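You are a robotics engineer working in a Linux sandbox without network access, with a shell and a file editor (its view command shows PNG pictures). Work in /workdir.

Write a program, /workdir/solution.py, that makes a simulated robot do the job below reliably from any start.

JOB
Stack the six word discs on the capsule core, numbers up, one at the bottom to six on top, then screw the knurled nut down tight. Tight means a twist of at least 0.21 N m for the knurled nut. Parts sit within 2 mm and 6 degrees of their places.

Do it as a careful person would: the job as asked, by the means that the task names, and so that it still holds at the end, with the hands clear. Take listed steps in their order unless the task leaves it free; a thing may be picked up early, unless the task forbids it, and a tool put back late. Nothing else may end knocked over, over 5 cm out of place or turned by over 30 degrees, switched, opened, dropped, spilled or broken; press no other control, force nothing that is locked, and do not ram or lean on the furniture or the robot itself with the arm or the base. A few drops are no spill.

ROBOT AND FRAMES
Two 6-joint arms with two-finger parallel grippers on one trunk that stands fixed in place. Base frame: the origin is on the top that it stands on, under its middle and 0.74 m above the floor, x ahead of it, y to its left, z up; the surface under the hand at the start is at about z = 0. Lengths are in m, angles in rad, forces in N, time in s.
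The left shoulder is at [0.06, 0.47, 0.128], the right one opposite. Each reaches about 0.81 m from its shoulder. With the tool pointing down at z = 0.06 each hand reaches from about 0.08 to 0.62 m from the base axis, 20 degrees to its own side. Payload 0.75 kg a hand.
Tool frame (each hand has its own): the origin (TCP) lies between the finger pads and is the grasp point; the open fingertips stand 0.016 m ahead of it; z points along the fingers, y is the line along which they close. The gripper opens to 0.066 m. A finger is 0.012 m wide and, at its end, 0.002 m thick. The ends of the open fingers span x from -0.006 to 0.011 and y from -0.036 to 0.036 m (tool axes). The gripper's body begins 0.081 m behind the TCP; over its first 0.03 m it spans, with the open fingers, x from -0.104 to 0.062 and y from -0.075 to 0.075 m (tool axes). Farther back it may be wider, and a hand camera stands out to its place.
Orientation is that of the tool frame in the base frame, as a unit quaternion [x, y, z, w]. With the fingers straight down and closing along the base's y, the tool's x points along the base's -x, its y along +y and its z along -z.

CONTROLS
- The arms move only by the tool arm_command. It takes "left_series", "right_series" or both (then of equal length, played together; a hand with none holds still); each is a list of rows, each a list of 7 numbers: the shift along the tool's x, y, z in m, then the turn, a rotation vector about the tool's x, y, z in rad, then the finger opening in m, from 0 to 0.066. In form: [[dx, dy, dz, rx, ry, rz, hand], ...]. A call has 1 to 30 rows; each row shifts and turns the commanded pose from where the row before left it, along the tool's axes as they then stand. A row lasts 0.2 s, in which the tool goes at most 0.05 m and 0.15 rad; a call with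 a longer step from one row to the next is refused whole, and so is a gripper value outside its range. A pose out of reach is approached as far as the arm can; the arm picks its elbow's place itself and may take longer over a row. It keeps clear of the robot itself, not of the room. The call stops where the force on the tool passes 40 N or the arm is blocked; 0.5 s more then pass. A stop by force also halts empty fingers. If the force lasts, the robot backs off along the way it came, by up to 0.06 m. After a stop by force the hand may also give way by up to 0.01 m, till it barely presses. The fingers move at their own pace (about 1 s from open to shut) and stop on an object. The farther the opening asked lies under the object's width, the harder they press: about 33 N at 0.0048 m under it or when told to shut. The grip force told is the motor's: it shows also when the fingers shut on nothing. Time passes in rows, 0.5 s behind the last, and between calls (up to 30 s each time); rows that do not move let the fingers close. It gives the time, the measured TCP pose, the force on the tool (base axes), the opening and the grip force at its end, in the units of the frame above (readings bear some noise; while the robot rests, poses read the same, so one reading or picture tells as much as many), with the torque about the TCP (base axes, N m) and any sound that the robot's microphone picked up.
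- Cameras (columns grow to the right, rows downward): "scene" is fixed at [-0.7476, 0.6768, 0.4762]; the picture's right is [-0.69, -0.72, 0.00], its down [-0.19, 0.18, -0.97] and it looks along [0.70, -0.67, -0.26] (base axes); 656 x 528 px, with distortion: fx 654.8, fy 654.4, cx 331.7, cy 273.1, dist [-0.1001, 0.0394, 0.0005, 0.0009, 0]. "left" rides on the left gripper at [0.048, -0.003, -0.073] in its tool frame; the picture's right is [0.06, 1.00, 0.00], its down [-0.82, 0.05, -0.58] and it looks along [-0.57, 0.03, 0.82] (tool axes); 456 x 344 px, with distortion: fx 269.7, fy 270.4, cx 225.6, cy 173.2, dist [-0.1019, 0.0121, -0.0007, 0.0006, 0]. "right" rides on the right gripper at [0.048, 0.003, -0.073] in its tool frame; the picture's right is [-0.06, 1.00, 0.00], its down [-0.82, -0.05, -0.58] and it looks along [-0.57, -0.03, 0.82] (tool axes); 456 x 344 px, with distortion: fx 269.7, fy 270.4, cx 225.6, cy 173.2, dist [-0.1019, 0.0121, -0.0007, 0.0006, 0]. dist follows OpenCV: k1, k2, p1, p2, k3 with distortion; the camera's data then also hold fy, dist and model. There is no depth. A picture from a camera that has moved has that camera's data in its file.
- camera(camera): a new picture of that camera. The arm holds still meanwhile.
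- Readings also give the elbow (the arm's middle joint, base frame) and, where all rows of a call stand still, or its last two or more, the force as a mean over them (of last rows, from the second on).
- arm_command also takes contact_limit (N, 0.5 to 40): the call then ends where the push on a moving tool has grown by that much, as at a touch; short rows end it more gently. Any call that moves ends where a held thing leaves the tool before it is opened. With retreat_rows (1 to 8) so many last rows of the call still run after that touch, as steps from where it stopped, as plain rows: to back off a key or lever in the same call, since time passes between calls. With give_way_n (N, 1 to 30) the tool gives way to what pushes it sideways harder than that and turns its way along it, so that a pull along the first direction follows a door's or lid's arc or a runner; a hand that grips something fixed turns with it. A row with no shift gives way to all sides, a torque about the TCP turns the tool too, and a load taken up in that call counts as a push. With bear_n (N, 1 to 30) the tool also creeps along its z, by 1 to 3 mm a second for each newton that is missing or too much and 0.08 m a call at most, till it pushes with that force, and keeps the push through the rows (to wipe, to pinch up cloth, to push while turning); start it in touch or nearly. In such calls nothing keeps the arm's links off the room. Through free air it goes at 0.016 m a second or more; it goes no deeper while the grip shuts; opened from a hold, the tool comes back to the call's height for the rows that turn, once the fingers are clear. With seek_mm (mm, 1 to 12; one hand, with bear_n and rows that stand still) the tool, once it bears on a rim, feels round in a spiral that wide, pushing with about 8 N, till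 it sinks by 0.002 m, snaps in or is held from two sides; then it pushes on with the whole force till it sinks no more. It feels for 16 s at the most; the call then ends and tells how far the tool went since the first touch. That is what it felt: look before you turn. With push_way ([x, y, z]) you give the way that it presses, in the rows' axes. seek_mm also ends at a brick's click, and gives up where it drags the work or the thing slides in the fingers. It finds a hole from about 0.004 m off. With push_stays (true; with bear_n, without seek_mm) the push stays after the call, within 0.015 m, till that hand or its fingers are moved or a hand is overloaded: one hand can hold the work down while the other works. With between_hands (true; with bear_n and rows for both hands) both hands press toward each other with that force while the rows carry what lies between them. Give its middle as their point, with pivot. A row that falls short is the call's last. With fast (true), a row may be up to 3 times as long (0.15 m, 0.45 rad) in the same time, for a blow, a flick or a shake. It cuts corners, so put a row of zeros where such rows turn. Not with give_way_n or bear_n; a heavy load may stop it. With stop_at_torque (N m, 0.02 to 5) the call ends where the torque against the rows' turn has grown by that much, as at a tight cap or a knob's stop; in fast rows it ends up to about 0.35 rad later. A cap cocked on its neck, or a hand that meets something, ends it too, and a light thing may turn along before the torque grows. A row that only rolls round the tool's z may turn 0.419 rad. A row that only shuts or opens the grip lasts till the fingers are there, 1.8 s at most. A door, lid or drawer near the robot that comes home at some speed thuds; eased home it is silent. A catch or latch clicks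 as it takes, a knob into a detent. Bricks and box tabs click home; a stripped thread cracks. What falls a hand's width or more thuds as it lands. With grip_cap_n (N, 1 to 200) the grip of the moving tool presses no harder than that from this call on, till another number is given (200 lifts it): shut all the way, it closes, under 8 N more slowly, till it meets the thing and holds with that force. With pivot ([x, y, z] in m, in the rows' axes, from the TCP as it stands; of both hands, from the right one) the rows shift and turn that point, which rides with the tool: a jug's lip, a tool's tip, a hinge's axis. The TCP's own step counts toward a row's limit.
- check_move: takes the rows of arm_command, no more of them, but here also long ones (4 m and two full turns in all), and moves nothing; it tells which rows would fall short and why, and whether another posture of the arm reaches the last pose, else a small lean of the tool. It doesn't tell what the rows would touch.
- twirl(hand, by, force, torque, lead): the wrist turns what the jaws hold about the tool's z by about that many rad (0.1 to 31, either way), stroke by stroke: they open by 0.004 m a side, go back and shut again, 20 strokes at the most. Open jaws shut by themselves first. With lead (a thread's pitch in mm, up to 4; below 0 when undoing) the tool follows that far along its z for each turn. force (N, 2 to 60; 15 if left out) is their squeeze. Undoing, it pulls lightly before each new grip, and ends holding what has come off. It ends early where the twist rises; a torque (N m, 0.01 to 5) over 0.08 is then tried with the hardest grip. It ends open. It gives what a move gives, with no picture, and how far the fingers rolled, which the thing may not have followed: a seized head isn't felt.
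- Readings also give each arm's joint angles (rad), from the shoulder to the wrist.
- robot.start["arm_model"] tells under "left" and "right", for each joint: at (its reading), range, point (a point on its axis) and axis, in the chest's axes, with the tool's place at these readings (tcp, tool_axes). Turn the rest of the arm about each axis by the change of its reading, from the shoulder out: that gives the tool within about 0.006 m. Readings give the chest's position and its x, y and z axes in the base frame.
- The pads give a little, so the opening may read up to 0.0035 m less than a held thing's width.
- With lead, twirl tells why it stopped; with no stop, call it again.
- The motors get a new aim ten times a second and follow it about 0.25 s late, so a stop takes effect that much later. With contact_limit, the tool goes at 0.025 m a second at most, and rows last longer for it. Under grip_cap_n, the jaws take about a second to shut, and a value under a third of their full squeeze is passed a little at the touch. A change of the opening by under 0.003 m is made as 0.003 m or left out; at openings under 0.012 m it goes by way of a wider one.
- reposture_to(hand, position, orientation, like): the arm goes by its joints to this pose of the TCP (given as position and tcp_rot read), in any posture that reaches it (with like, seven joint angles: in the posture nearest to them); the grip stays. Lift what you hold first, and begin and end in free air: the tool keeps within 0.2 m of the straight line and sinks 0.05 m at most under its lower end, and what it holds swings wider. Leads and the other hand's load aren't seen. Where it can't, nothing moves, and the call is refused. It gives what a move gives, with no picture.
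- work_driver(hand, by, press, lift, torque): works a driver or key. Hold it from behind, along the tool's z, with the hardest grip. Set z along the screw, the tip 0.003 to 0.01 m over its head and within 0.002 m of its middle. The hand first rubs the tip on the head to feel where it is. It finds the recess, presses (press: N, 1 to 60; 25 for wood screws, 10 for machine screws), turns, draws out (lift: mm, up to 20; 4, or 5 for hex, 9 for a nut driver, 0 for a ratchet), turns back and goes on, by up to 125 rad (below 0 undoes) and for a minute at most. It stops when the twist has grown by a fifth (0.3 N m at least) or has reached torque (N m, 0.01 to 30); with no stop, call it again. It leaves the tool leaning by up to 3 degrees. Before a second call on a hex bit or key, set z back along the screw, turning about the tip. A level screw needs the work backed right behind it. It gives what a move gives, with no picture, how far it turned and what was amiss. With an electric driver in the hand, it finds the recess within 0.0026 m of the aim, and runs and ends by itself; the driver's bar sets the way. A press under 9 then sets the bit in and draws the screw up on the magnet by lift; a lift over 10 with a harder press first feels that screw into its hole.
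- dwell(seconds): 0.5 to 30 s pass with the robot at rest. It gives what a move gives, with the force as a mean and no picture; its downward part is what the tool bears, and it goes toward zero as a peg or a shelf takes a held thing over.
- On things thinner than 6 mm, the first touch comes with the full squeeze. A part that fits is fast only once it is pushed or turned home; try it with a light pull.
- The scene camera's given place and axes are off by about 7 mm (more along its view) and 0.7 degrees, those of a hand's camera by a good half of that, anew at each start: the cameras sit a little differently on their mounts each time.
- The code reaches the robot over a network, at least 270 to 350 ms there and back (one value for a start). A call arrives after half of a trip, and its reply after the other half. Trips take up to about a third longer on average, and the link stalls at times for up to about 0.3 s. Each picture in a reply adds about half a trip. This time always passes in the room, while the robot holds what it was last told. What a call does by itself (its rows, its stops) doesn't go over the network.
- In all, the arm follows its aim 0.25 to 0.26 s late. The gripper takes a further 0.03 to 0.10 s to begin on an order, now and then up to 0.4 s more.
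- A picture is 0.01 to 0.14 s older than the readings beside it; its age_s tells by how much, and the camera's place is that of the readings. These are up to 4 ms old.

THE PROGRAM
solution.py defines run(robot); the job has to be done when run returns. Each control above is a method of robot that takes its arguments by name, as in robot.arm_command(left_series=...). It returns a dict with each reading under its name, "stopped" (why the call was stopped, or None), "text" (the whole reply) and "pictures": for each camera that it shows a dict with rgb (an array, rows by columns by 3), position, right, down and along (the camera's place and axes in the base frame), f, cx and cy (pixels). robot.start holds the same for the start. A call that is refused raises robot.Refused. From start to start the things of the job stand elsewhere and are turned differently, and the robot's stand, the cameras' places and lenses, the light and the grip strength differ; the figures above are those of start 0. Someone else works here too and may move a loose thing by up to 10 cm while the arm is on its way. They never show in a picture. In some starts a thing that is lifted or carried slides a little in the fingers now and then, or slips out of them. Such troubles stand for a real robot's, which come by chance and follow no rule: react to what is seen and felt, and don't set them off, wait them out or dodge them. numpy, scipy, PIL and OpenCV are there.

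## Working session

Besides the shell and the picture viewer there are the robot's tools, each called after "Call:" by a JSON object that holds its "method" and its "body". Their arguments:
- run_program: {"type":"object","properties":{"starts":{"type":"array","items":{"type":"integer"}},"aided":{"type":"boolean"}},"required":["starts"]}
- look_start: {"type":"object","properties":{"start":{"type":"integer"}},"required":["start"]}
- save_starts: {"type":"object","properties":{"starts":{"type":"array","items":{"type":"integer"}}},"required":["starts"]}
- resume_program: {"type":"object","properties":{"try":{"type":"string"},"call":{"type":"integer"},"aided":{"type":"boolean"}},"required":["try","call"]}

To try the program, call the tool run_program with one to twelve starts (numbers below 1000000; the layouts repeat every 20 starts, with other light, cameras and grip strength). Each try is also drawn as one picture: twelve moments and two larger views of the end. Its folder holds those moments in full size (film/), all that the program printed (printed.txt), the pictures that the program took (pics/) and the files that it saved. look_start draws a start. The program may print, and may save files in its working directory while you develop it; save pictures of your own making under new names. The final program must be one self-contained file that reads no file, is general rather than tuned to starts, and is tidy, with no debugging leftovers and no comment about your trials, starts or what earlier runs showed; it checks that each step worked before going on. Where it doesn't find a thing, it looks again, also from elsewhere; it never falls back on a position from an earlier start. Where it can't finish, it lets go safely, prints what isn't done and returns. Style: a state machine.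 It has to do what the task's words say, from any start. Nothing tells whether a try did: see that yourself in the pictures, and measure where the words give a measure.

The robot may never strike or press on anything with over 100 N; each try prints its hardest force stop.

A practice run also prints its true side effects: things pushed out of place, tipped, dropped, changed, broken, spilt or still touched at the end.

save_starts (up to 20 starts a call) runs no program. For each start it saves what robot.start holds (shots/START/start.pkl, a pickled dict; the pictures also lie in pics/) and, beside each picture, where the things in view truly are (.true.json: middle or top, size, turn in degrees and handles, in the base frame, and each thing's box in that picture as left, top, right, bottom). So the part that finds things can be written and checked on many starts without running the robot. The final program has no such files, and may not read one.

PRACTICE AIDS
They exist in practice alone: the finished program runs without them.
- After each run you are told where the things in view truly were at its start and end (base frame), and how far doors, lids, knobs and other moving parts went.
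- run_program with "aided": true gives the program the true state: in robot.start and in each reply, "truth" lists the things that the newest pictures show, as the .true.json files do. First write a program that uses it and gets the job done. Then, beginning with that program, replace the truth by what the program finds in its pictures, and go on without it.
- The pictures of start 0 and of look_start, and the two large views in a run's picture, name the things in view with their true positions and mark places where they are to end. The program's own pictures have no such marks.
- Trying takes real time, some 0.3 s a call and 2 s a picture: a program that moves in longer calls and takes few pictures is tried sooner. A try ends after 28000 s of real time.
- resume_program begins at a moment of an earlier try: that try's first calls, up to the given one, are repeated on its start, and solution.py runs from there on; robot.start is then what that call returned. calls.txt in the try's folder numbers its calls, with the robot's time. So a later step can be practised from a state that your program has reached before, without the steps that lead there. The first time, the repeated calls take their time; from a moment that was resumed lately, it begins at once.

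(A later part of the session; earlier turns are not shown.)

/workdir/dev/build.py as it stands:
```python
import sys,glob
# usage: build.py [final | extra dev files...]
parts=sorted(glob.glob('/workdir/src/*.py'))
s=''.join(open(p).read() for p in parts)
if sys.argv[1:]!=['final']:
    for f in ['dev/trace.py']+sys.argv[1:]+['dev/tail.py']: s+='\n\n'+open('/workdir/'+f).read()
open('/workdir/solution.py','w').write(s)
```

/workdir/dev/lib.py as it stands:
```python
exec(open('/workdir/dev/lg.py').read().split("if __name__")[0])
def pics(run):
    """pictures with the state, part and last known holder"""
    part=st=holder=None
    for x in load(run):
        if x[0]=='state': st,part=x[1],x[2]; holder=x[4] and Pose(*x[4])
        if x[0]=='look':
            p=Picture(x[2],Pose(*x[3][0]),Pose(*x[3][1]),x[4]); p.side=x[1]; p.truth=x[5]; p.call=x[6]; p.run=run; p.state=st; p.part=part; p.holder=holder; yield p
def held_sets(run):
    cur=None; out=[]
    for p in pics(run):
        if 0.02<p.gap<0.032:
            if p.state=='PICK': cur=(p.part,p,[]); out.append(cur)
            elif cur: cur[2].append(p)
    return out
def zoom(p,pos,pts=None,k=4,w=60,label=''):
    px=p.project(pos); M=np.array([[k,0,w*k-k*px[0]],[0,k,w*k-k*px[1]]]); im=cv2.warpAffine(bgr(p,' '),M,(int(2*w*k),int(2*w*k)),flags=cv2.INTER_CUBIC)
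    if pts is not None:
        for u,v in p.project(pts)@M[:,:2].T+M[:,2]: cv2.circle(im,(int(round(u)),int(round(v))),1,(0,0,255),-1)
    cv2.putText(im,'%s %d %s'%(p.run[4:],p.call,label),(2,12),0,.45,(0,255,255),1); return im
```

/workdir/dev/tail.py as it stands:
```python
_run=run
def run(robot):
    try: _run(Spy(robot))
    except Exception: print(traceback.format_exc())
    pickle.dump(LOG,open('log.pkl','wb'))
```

Call:
{"method": "run_program", "body": {"starts": [60,62,63,64], "aided": true}}

```text
start 60: the program ran to its end; ended at 1235 s after 705 calls; force stops 2, the hardest at 44 N; side effects: none; picture: runs/025_start60/film.png
truly, at the start (base frame, m): word disc middle [0.131, 0.087, 0.019], turned -76.0 degrees; word disc middle [0.189, 0.025, 0.019], turned -94.0 degrees; word disc middle [0.134, 0.147, 0.019], turned -85.0 degrees; word disc middle [0.194, 0.145, 0.019], turned -112.0 degrees; word disc middle [0.129, 0.027, 0.019], turned -67.0 degrees; word disc middle [0.191, 0.085, 0.019], turned -103.0 degrees; knurled nut middle [0.052, -0.247, 0.007], turned 82.0 degrees; capsule leaflet middle [0.381, -0.201, 0.133], turned -85.0 degrees; disc stand middle [0.161, 0.086, 0.01], turned -92.0 degrees; boxed capsule kit middle [0.473, -0.617, 0.066], turned -89.0 degrees
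truly, at the end (base frame, m): word disc middle [0.185, -0.15, 0.024], turned -93.0 degrees; word disc middle [0.185, -0.151, 0.027], turned -107.0 degrees; word disc middle [0.185, -0.15, 0.03], turned -78.0 degrees; word disc middle [0.142, -0.176, 0.015], turned -62.0 degrees; word disc middle [0.129, 0.027, 0.019], turned -67.0 degrees; word disc middle [0.191, 0.085, 0.019], turned -103.0 degrees; knurled nut middle [0.052, -0.247, 0.007], turned 82.0 degrees; capsule leaflet middle [0.381, -0.201, 0.133], turned -85.0 degrees; capsule core middle [0.185, -0.15, 0.028], turned -90.0 degrees; boxed capsule kit middle [0.473, -0.617, 0.066], turned -89.0 degrees; disc stand middle [0.161, 0.086, 0.01], turned -92.0 degrees; boxed capsule kit middle [0.477, -0.62, 0.022], turned -90.0 degrees
  5.2 -2.3] gap 65.9
   [671] note 6[180  82  27] 7[274  -2  21]
   [672] l -> [180.  157.4 170. ] err [ 2.7  1.6 -1.6] [ 0.   0.1 -0.5] F [-2.3  6.6 -1.7] gap 65.9
   [673] note 6[182  81  24] 5[117  25  24]
   [674] l -> [240. 380. 220.] err [-2.2  2.4 -1. ] [-0.3  0.4  0. ] F [ 2.  -1.3 -3.5] gap 65.9
   [675] r -> [ 180.  -247.3  170. ] err [2.1 0.8 1.8] [-0.3 -1.   0.1] F [-1.5 -3.9 -2.4] gap 65.6
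   [676] note 7[  53 -249   31]
   [677] r -> [ 180.  -177.3  170. ] err [-1.   1.1 -1.8] [0.1 0.2 0.3] F [-1.9 -4.3 -0.4] gap 65.6
   [678] note 
   [679] r -> [220. -30. 200.] err [-3.8  1.8  1.1] [-0.3  0.6  0. ] F [-2.7 -9.3 -3.7] gap 65.6
   [680] note 6[178  87  28]
   [681] r -> [ 220. -120.  200.] err [ 1.8 -2.5  0.4] [ 0.1 -0.6  0.3] F [3.5 7.9 1.7] gap 65.6
   [682] note 6[176  85  29] 5[117  26  28]
   [683] r -> [ 220. -210.  200.] err [-0.7  1.2  2.1] [ 0.6  0.5 -0.3] F [3.1 4.9 2.7] gap 65.6
   [684] note 6[113  26  29]
   [685] r -> [ 220. -300.  200.] err [-1.9 -3.2  0.7] [-0.  -0.1  0.3] F [3.4 4.6 2.4] gap 65.6
   [686] note 7[  52 -254   29] 7[  49 -251   23]
   [687] r -> [ 220. -390.  200.] err [ 1.4  1.3 -3.5] [ 0.4  0.5 -0.2] F [2.6 2.6 1.6] gap 65.6
   [688] note 
   [689] r -> [ 220. -480.  200.] err [ 0.5 -0.1 -1.1] [ 0.5  0.8 -0.2] F [2.9 0.7 1.4] gap 65.6
   [690] note 
   [691] r -> [ 240. -380.  220.] err [-3.6 -3.5  1.3] [-0.7 -0.8 -0.1] F [-2.5 -4.1 -2.6] gap 65.6
   [692] l -> [220.  30. 200.] err [-2.3 -3.3 -2.5] [ 0.2 -0.9  0.2] F [-2.4  9.8 -4.1] gap 65.9
   [693] note 6[125  29  31]
   [694] l -> [220. 120. 200.] err [ 4.3 -1.6 -0.7] [-0.2 -0.   0. ] F [ 3.3 -8.1  3.3] gap 65.9
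   [695] note 6[184  83  25]
   [696] l -> [220. 210. 200.] err [-4.3 -2.4  1. ] [-0.4  0.2 -0.2] F [ 4.7 -5.8  1.9] gap 65.9
   [697] note 6[181  83  28] 5[112  16  15]
   [698] l -> [220. 300. 200.] err [0.2 2.9 1.8] [0.1 0.  0. ] F [ 3.  -4.2  2.2] gap 65.9
   [699] note 6[180  82  29] 5[111  12  16]
   [700] l -> [220. 390. 200.] err [ 0.4  0.  -0.3] [0.2 0.3 0.1] F [ 3.7 -2.2  1.3] gap 65.9
   [701] note 
   [702] l -> [220. 480. 200.] err [-1.   0.6 -1.2] [-0.4  0.  -0. ] F [1.2 0.2 1.6] gap 65.9
   [703] note 
FIND_PART, disc 4: it is nowhere to be seen
== FINISH part 4 [703] t 1230.4 cpu 154
   [704] grip 66 gap 65.9 force 0.1 at [218.9 480.6 198.6]
   [705] l -> [240. 380. 220.] err [ 0.1 -4.2 -0.8] [ 0.1 -0.6  0.2] F [-3.3  1.5 -2.9] gap 65.9
Not done: stacking disc 4, stacking disc 5, stacking disc 6, screwing the knurled nut down tight

start 62: the program ran to its end; ended at 1393 s after 777 calls; force stops 0; side effects: none; picture: runs/025_start62/film.png
truly, at the start (base frame, m): word disc middle [0.109, 0.188, 0.019], turned -76.0 degrees; word disc middle [0.167, 0.126, 0.019], turned -94.0 degrees; word disc middle [0.111, 0.248, 0.019], turned -85.0 degrees; word disc middle [0.171, 0.246, 0.019], turned -112.0 degrees; word disc middle [0.107, 0.128, 0.019], turned -67.0 degrees; word disc middle [0.169, 0.186, 0.019], turned -103.0 degrees; knurled nut middle [0.141, -0.074, 0.007], turned 158.0 degrees; boxed capsule kit middle [0.473, -0.467, 0.066], turned -89.0 degrees; boxed capsule kit middle [0.477, -0.47, 0.022], turned -90.0 degrees; boxed capsule kit middle [0.482, -0.593, 0.022], turned -88.0 degrees
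truly, at the end (base frame, m): word disc middle [0.185, -0.001, 0.024], turned -73.0 degrees; word disc middle [0.185, -0.001, 0.027], turned -91.0 degrees; word disc middle [0.185, -0.001, 0.03], turned -78.0 degrees; word disc middle [0.185, 0.0, 0.033], turned -102.0 degrees; word disc middle [0.185, 0.0, 0.036], turned 88.0 degrees; word disc middle [0.139, 0.018, 0.002], turned -118.0 degrees; knurled nut middle [0.141, -0.074, 0.007], turned 158.0 degrees; boxed capsule kit middle [0.473, -0.467, 0.066], turned -89.0 degrees; disc stand middle [0.119, 0.185, 0.01], turned -92.0 degrees; boxed capsule kit middle [0.477, -0.47, 0.022], turned -90.0 degrees; boxed capsule kit middle [0.482, -0.593, 0.022], turned -88.0 degrees; capsule leaflet middle [0.376, 0.049, 0.133], turned -94.0 degrees; capsule core middle [0.185, 0.0, 0.028], turned -90.0 degrees
[-0.4  0.3 -0.3] F [ 0.4  0.1 -3.4] gap 65.9
   [742] r -> [ 260.  -129.7  170. ] err [-3.5  2.7 -4.1] [-0.2 -0.5  0.1] F [-1.9 -5.8 -2.2] gap 65.9
   [743] note 
   [744] r -> [260.  -59.7 170. ] err [ 1.2 -0.9 -0.9] [-0.3  0.4  0.2] F [-4.  -8.3 -2.2] gap 65.9
   [745] note 7[148 -74  20]
   [746] r -> [ 260.  -159.4  170. ] err [1.3 3.2 2.1] [ 0.3  0.2 -0.3] F [4.2 6.7 1.8] gap 65.9
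   [747] note 
   [748] r -> [260.  -89.4 170. ] err [-0.8 -2.1 -2.9] [-0.3 -0.2  0.2] F [-2.4 -5.8 -1.6] gap 65.9
   [749] note 7[143 -74  13]
   [750] r -> [ 240. -380.  220.] err [-2.  -1.   3.4] [ 0.4 -0.4  0.3] F [4.1 2.7 1.4] gap 65.9
   [751] l -> [220.  30. 200.] err [-7.2 -1.7  7.4] [ 0.3 -0.2  0.2] F [-3.6 10.  -4.5] gap 65.9
   [752] note 7[146  31  35] 7[138 -64  20]
   [753] l -> [220. 120. 200.] err [-1.   2.3 -3.5] [-0.3 -0.4 -0.1] F [ 4.7 -7.6  1.5] gap 65.9
   [754] note 7[137 -57  32]
   [755] l -> [220. 210. 200.] err [1.7 0.3 0.4] [-0.1  0.  -0.1] F [ 4.2 -5.7  1.2] gap 65.9
   [756] note 
   [757] l -> [220. 300. 200.] err [ 1.7 -0.2 -2.1] [0.  0.1 0.1] F [ 4.2 -4.5  1.5] gap 65.9
   [758] note 
   [759] l -> [220. 390. 200.] err [-0.2 -0.8 -1.2] [-0.2  0.4  0.1] F [ 4.3 -2.6  1.6] gap 65.9
   [760] note 
   [761] l -> [220. 480. 200.] err [ 1.2 -1.2 -1.1] [-0.3  0.3  0.1] F [ 2.4 -0.1  1.6] gap 65.9
   [762] note 
   [763] l -> [240. 380. 220.] err [-2.2  1.3  1.6] [-0.1 -0.1 -0.2] F [-3.2  1.8 -2.6] gap 65.9
   [764] r -> [220. -30. 200.] err [ 1.7 -0.2 -6. ] [-0.7 -0.1 -0.3] F [-2.9 -8.3 -4. ] gap 65.9
   [765] note 7[144  17  23]
   [766] r -> [ 220. -120.  200.] err [-0.8  2.8  1.8] [ 0.4  0.2 -0. ] F [2.5 7.4 2.4] gap 65.9
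   [767] note 7[145   4  29] 7[144 -73  17]
   [768] r -> [ 220. -210.  200.] err [-0.8 -2.6 -0.9] [-0.1 -0.1  0.2] F [2.1 5.9 2.7] gap 65.9
   [769] note 7[140 -72  11] 7[281  11  19]
   [770] r -> [ 220. -300.  200.] err [-1.7  1.9  1.5] [0.3 0.  0.2] F [2.8 4.9 0.8] gap 65.9
   [771] note 7[140 -82  14]
   [772] r -> [ 220. -390.  200.] err [ 1.3 -2.3  1.2] [ 0.4  0.1 -0. ] F [1.  1.1 0.2] gap 65.9
   [773] note 
   [774] r -> [ 220. -480.  200.] err [ 1.4  3.7 -0.9] [ 0.3 -0.2 -0.3] F [2.2 1.3 3.3] gap 65.9
   [775] note 
FIND_PART, disc 6: it is nowhere to be seen
== FINISH part 6 [775] t 1387.7 cpu 200
   [776] grip 66 gap 65.9 force 0.0 at [ 221.3 -476.4  198.8]
   [777] r -> [ 240. -380.  220.] err [ 2.2 -2.2  1.4] [-0.7 -0.6 -0.1] F [-2.6 -1.  -2.4] gap 65.9
Not done: stacking disc 6, screwing the knurled nut down tight

start 63: the program ran to its end; ended at 207 s after 131 calls; force stops 0; side effects: none; picture: runs/025_start63/film.png
truly, at the start (base frame, m): word disc middle [0.227, 0.238, 0.019], turned -56.0 degrees; word disc middle [0.302, 0.199, 0.019], turned -74.0 degrees; word disc middle [0.208, 0.295, 0.019], turned -65.0 degrees; word disc middle [0.265, 0.314, 0.019], turned -92.0 degrees; word disc middle [0.245, 0.181, 0.019], turned -47.0 degrees; word disc middle [0.284, 0.256, 0.019], turned -83.0 degrees; knurled nut middle [0.231, -0.139, 0.007], turned -151.0 degrees; boxed capsule kit middle [0.523, -0.417, 0.066], turned -89.0 degrees; boxed capsule kit middle [0.527, -0.42, 0.022], turned -90.0 degrees; boxed capsule kit middle [0.532, -0.543, 0.022], turned -88.0 degrees; disc stand middle [0.255, 0.247, 0.01], turned -72.0 degrees; capsule leaflet middle [0.464, 0.116, 0.133], turned -86.0 degrees; capsule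 core middle [0.235, 0.05, 0.028], turned -90.0 degrees
truly, at the end (base frame, m): word disc middle [0.235, 0.049, 0.024], turned -51.0 degrees; word disc middle [0.275, 0.077, 0.002], turned -43.0 degrees; word disc middle [0.208, 0.295, 0.019], turned -65.0 degrees; word disc middle [0.265, 0.314, 0.019], turned -92.0 degrees; word disc middle [0.245, 0.181, 0.019], turned -47.0 degrees; word disc middle [0.284, 0.257, 0.019], turned -83.0 degrees; knurled nut middle [0.231, -0.139, 0.007], turned -151.0 degrees; disc stand middle [0.255, 0.247, 0.01], turned -72.0 degrees; boxed capsule kit middle [0.523, -0.417, 0.066], turned -89.0 degrees; boxed capsule kit middle [0.527, -0.42, 0.022], turned -90.0 degrees; capsule leaflet middle [0.464, 0.116, 0.133], turned -86.0 degrees; capsule core middle [0.235, 0.05, 0.028], turned -90.0 degrees; boxed capsule kit middle [0.532, -0.543, 0.022], turned -88.0 degrees
COVER part 2 [114] t 174.8 cpu 22
   [115] grip 66 gap 65.6 force 0.1 at [276.3  72.4  79.6]
== INSPECT part 2 [115] t 177.4 cpu 22
   [116] l -> [234.7  47.8 140. ] err [-0.   0.2  0.6] [ 0.6 -0.5  0.2] F [ 0.6  0.2 -4. ] gap 65.6
   [117] holder s0.94 v0.99 [236.5  48.2   1.8] ax [-0.5 -0.4] tilt [ 0.4 -0.2 -0. ]
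   [117] note 2?[276  73   4] 7[ 224 -130   30]
   [117] inspected s0.77 v1.00 top [144.7 -19.2  22. ] False
== FIND_PART part 2 [117] t 179.8 cpu 23
   [117] arm left lean 0.00 target [276.4  73.1   4. ]
== PICK part 2 [117] t 179.8 cpu 23
   [118] l -> [276.4  70.6  79.5] err [3.2 0.5 0.8] [-0.4 -0.3  0.2] F [ 0.5 -1.1  1.6] gap 47.6
   [119] note 2?[275  76   5] 7[234  80   2]
PICK, disc 2: it shows no number
== RECOVER part 2 [119] t 183.7 cpu 23
   [120] grip 66 gap 65.6 force 0.1 at [279.6  71.5  79.1]
== INSPECT part 2 [120] t 186.0 cpu 23
   [121] l -> [235.2  97.2 130. ] err [-2.4 -0.3  1. ] [-0.  -0.1 -0.2] F [ 3.9 -7.7 -0.6] gap 65.6
   [122] holder s0.91 v0.96 [233.   47.1   2.3] ax [0.4 0.3] tilt [ 0.7 -0.5 -0. ]
   [122] note 2?[274  75  10]
   [122] inspected s0.70 v1.00 top [173.5  56.5 -17.3] False
== FIND_PART part 2 [122] t 188.4 cpu 24
   [122] arm left lean 0.00 target [273.9  75.4   9.5]
== PICK part 2 [122] t 188.4 cpu 24
   [123] l -> [273.9  72.9  79.5] err [ 0.9 -0.   0.3] [-0.2  0.4  0.2] F [-0.6 -1.3  2.7] gap 47.6
   [124] note 2?[276  76   5] 7[235  80   3]
PICK, disc 2: it shows no number
== RECOVER part 2 [124] t 192.0 cpu 25
   [125] grip 66 gap 65.6 force 0.0 at [275.   73.3  79.1]
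== INSPECT part 2 [125] t 194.4 cpu 25
   [126] l -> [233.8  77.9 110. ] err [-0.1 -0.3  1. ] [ 0.1 -0.1 -0.2] F [ 3.9 -7.7 -0.8] gap 65.6
   [127] holder s0.94 v0.99 [233.2  47.5   1.6] ax [0.7 0.3] tilt [ 1.  -1.2  0. ]
   [127] note 2?[275  75   7]
   [127] inspected s0.00 v0.00 top [  5.4 -14.4  -7.4] False
== FIND_PART part 2 [127] t 196.6 cpu 26
   [127] arm left lean 0.00 target [275.1  74.7   7.4]
== PICK part 2 [127] t 196.6 cpu 26
   [128] l -> [275.1  72.2  79.5] err [ 1.6 -0.1  0.2] [-0.3 -0.1  0.3] F [ 0.4 -0.8  4.2] gap 47.6
   [129] note 2?[277  76   5] 7[235  80  -1]
PICK, disc 2: it shows no number
== FINISH part 2 [129] t 199.9 cpu 26
   [130] grip 66 gap 65.6 force 0.1 at [276.1  72.1  78.2]
   [131] l -> [240. 380. 220.] err [-2.3  2.5  0.4] [ 0.1  0.  -0.2] F [ 4.  -1.8  0.1] gap 65.6
Not done: stacking disc 2, stacking disc 3, stacking disc 4, stacking disc 5, stacking disc 6, screwing the knurled nut down tight

start 64: the program ran to its end; ended at 231 s after 135 calls; force stops 0; side effects: none; picture: runs/025_start64/film.png
truly, at the start (base frame, m): word disc middle [0.22, 0.106, 0.019], turned -72.0 degrees; word disc middle [0.281, 0.048, 0.019], turned -90.0 degrees; word disc middle [0.218, 0.166, 0.019], turned -81.0 degrees; word disc middle [0.278, 0.168, 0.019], turned -108.0 degrees; word disc middle [0.221, 0.046, 0.019], turned -63.0 degrees; word disc middle [0.28, 0.108, 0.019], turned -99.0 degrees; knurled nut middle [0.253, -0.286, 0.007], turned -116.0 degrees; disc stand middle [0.25, 0.107, 0.01], turned -88.0 degrees; capsule core middle [0.285, -0.1, 0.028], turned -90.0 degrees; capsule leaflet middle [0.508, -0.032, 0.133], turned -87.0 degrees
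truly, at the end (base frame, m): word disc middle [0.285, -0.099, 0.024], turned -78.0 degrees; word disc middle [0.332, -0.083, 0.002], turned -59.0 degrees; word disc middle [0.218, 0.166, 0.019], turned -81.0 degrees; word disc middle [0.278, 0.168, 0.019], turned -108.0 degrees; word disc middle [0.221, 0.046, 0.019], turned -63.0 degrees; word disc middle [0.28, 0.108, 0.019], turned -99.0 degrees; knurled nut middle [0.253, -0.286, 0.007], turned -116.0 degrees; capsule core middle [0.285, -0.1, 0.028], turned -90.0 degrees; disc stand middle [0.25, 0.107, 0.01], turned -88.0 degrees; boxed capsule kit middle [0.573, -0.567, 0.066], turned -89.0 degrees; boxed capsule kit middle [0.577, -0.57, 0.022], turned -90.0 degrees
 shows no number
== RECOVER part 2 [118] t 195.8 cpu 27
   [119] grip 66 gap 65.5 force 0.0 at [336.3 -81.6  77.7]
== INSPECT part 2 [119] t 198.3 cpu 27
   [120] r -> [ 290.  -100.1  140. ] err [-2.   1.9  1. ] [0.1 0.3 0.2] F [4.8 7.7 0.5] gap 65.5
   [121] holder s0.89 v0.98 [292.5 -99.8  -3. ] ax [-1.   0.3] tilt [ 3.   3.3 -0. ]
   [121] note 5[220  49  15] 2?[338 -80  -3]
   [121] inspected s0.70 v1.00 top [143.8  -1.2  13.5] False
== FIND_PART part 2 [121] t 200.8 cpu 28
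   [121] arm right lean 0.00 target [337.6 -80.1  -3.3]
== PICK part 2 [121] t 200.8 cpu 28
   [122] r -> [337.6 -77.6  79.5] err [ 3.3 -1.7  0.5] [-0.3 -0.3  0.1] F [0.  1.3 2.2] gap 47.7
   [123] note 2?[336 -84   1]
PICK, disc 2: it shows no number
== RECOVER part 2 [123] t 205.0 cpu 28
   [124] grip 66 gap 65.5 force 0.0 at [340.9 -80.   79.6]
== INSPECT part 2 [124] t 207.4 cpu 28
   [125] r -> [ 290.1 -149.1  130. ] err [-2.1  1.5  0.8] [ 0.3 -0.1  0.5] F [4.1 7.4 0. ] gap 65.5
   [126] holder s0.91 v0.94 [ 287.5 -100.    -2.4] ax [ 1.  -0.3] tilt [ 2.7  2.3 -0. ]
   [126] note 2?[336 -84   4] 5[219  46  15]
   [126] inspected s0.65 v1.00 top [  2.4 116.9  27.8] True
== FIND_PART part 2 [126] t 210.0 cpu 29
   [126] arm right lean 0.00 target [335.6 -84.2   3.6]
== PICK part 2 [126] t 210.0 cpu 29
   [127] r -> [335.6 -81.7  79.5] err [ 0.6 -0.8 -1.1] [-0.2  0.5 -0.1] F [0.  2.1 2.6] gap 47.7
   [128] note 2?[337 -84   1]
PICK, disc 2: it shows no number
== RECOVER part 2 [128] t 214.2 cpu 30
   [129] grip 66 gap 65.5 force 0.0 at [335.9 -82.7  77.6]
== INSPECT part 2 [129] t 216.6 cpu 30
   [130] r -> [ 289.8 -130.7  110. ] err [1.1 0.4 1.5] [-0.2 -0.5  0.2] F [4.4 7.9 0.7] gap 65.5
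   [131] holder s0.91 v0.99 [ 289.6 -100.4   -2.5] ax [0. 0.] tilt [ 2.7  2.3 -0. ]
   [131] note 2?[335 -84   4] 5[207  80 -14]
   [131] inspected s0.63 v1.00 top [  7.8 175.5 -23.2] False
== FIND_PART part 2 [131] t 219.1 cpu 31
   [131] arm right lean 0.00 target [335.4 -84.3   4.3]
== PICK part 2 [131] t 219.1 cpu 31
   [132] r -> [335.4 -81.8  79.5] err [-0.3 -0.1 -0.4] [ 0.2  0.  -0.6] F [1.1 2.  3.3] gap 47.7
   [133] note 2?[337 -84   1]
PICK, disc 2: it shows no number
== FINISH part 2 [133] t 223.3 cpu 32
   [134] grip 66 gap 65.5 force 0.0 at [334.6 -82.4  77.4]
   [135] r -> [ 240. -380.  220.] err [-3.   0.4  1.6] [ 0.5 -0.1 -0. ] F [2.6 2.4 1.4] gap 65.5
Not done: stacking disc 2, stacking disc 3, stacking disc 4, stacking disc 5, stacking disc 6, screwing the knurled nut down tight
```

```bash
cd /workdir; for d in runs/025*; do echo "--- $d"; grep -v "^   \|^==" $d/printed.txt | cut -c1-170 | uniq -c | head -24; done; cat dev/g1.py
```

```text
--- runs/025_start60
      1 PLAN {1: 0.8, 2: 0.6, 3: 0.8, 4: 1.0, 5: 1.0, 6: 0.6, 7: 0.3}
      1 DROP of 1 at [ 177.7 -141.9   92.2] call 30
      1 CARRY, disc 1: the held thing left the tool
      1 DROP of 2 at [183.6 -68.4  91.4] call 85
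      1 CARRY, disc 2: the held thing left the tool
      1 DROP of 3 at [168.3 -77.   93.5] call 143
      1 CARRY, disc 3: the held thing left the tool
      1 PICK, disc 3: it does not show between the fingers
      1 CARRY, disc 3: it does not show between the fingers
      1 PICK, disc 3: stopped in row 1 (right hand): the force on the tool passed its limit at 44 N (the readings are from after the stop); the commanded pose is now the measured
      1 PICK, disc 3: the fingers shut to 35 mm
      1 DROP of 4 at [ 181.  -147.4   91. ] call 265
      1 CARRY, disc 4: the held thing left the tool
      9 FIND_PART, disc 4: it is nowhere to be seen
      1 Not done: stacking disc 4, stacking disc 5, stacking disc 6, screwing the knurled nut down tight
--- runs/025_start62
      1 PLAN {1: 0.4, 2: 0.5, 3: 0.8, 4: 0.3, 5: 0.7, 6: 0.8, 7: 0.8}
      1 DROP of 1 at [125.7 150.9  90.2] call 28
      1 CARRY, disc 1: the held thing left the tool
      1 DROP of 2 at [152.7 126.3  92.5] call 82
      1 CARRY, disc 2: the held thing left the tool
      1 DROP of 3 at [159.6  72.1  86.8] call 142
      1 CARRY, disc 3: the held thing left the tool
      1 DROP of 4 at [153.9 246.3  89.1] call 202
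      1 CARRY, disc 4: the held thing left the tool
      1 DROP of 5 at [171.1  18.2  91.8] call 256
      1 CARRY, disc 5: the held thing left the tool
      1 DROP of 6 at [176.1   6.2  87.9] call 315
      1 CARRY, disc 6: the held thing left the tool
      9 FIND_PART, disc 6: it is nowhere to be seen
      1 Not done: stacking disc 6, screwing the knurled nut down tight
--- runs/025_start63
      1 PLAN {1: 0.3, 2: 1.0, 3: 0.6, 4: 0.5, 5: 0.4, 6: 1.0, 7: 0.7}
      1 DROP of 1 at [226.1 236.7  92.6] call 26
      1 CARRY, disc 1: the held thing left the tool
      1 DROP of 2 at [236.9  45.4  85.3] call 80
      1 CARRY, disc 2: the held thing left the tool
      9 PICK, disc 2: it shows no number
      1 Not done: stacking disc 2, stacking disc 3, stacking disc 4, stacking disc 5, stacking disc 6, screwing the knurled nut down tight
--- runs/025_start64
      1 PLAN {1: 0.7, 2: 1.0, 3: 0.8, 4: 0.5, 5: 0.3, 6: 0.3, 7: 0.5}
      1 DROP of 1 at [272.1 -55.4  94.4] call 27
      1 CARRY, disc 1: the held thing left the tool
      1 DROP of 2 at [291.7 -98.9  84.3] call 84
      1 CARRY, disc 2: the held thing left the tool
      9 PICK, disc 2: it shows no number
      1 Not done: stacking disc 2, stacking disc 3, stacking disc 4, stacking disc 5, stacking disc 6, screwing the knurled nut down tight
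exec(open('/workdir/dev/lib.py').read())
ims=[]
for p in pics(sys.argv[1]):
    if int(sys.argv[2])<=p.call<=int(sys.argv[3]):
        print(p.call,p.state,mm(p.tool.position),' | '.join('%s %s y%.0f t%s'%(t['name'].split()[1][:4],(np.array(t['centre'])*1000).round().astype(int),t['yaw'],t['tilt']) for t in p.truth or [] if t['name'] in('knurled nut','capsule core') or (t['name']=='word disc' and t['centre'][2]>0.0365)))
        ims.append(bgr(p))
mont(ims[:12],'/workdir/dev/m.png',4,1)
```

```bash
cd /workdir && grep -c "LEARN.*True" runs/025*/printed.txt; grep "realign" runs/025*/printed.txt | cut -c1-120; python dev/build.py
```

```text
runs/025_start60/printed.txt:3
runs/025_start62/printed.txt:5
runs/025_start63/printed.txt:1
runs/025_start64/printed.txt:1
```

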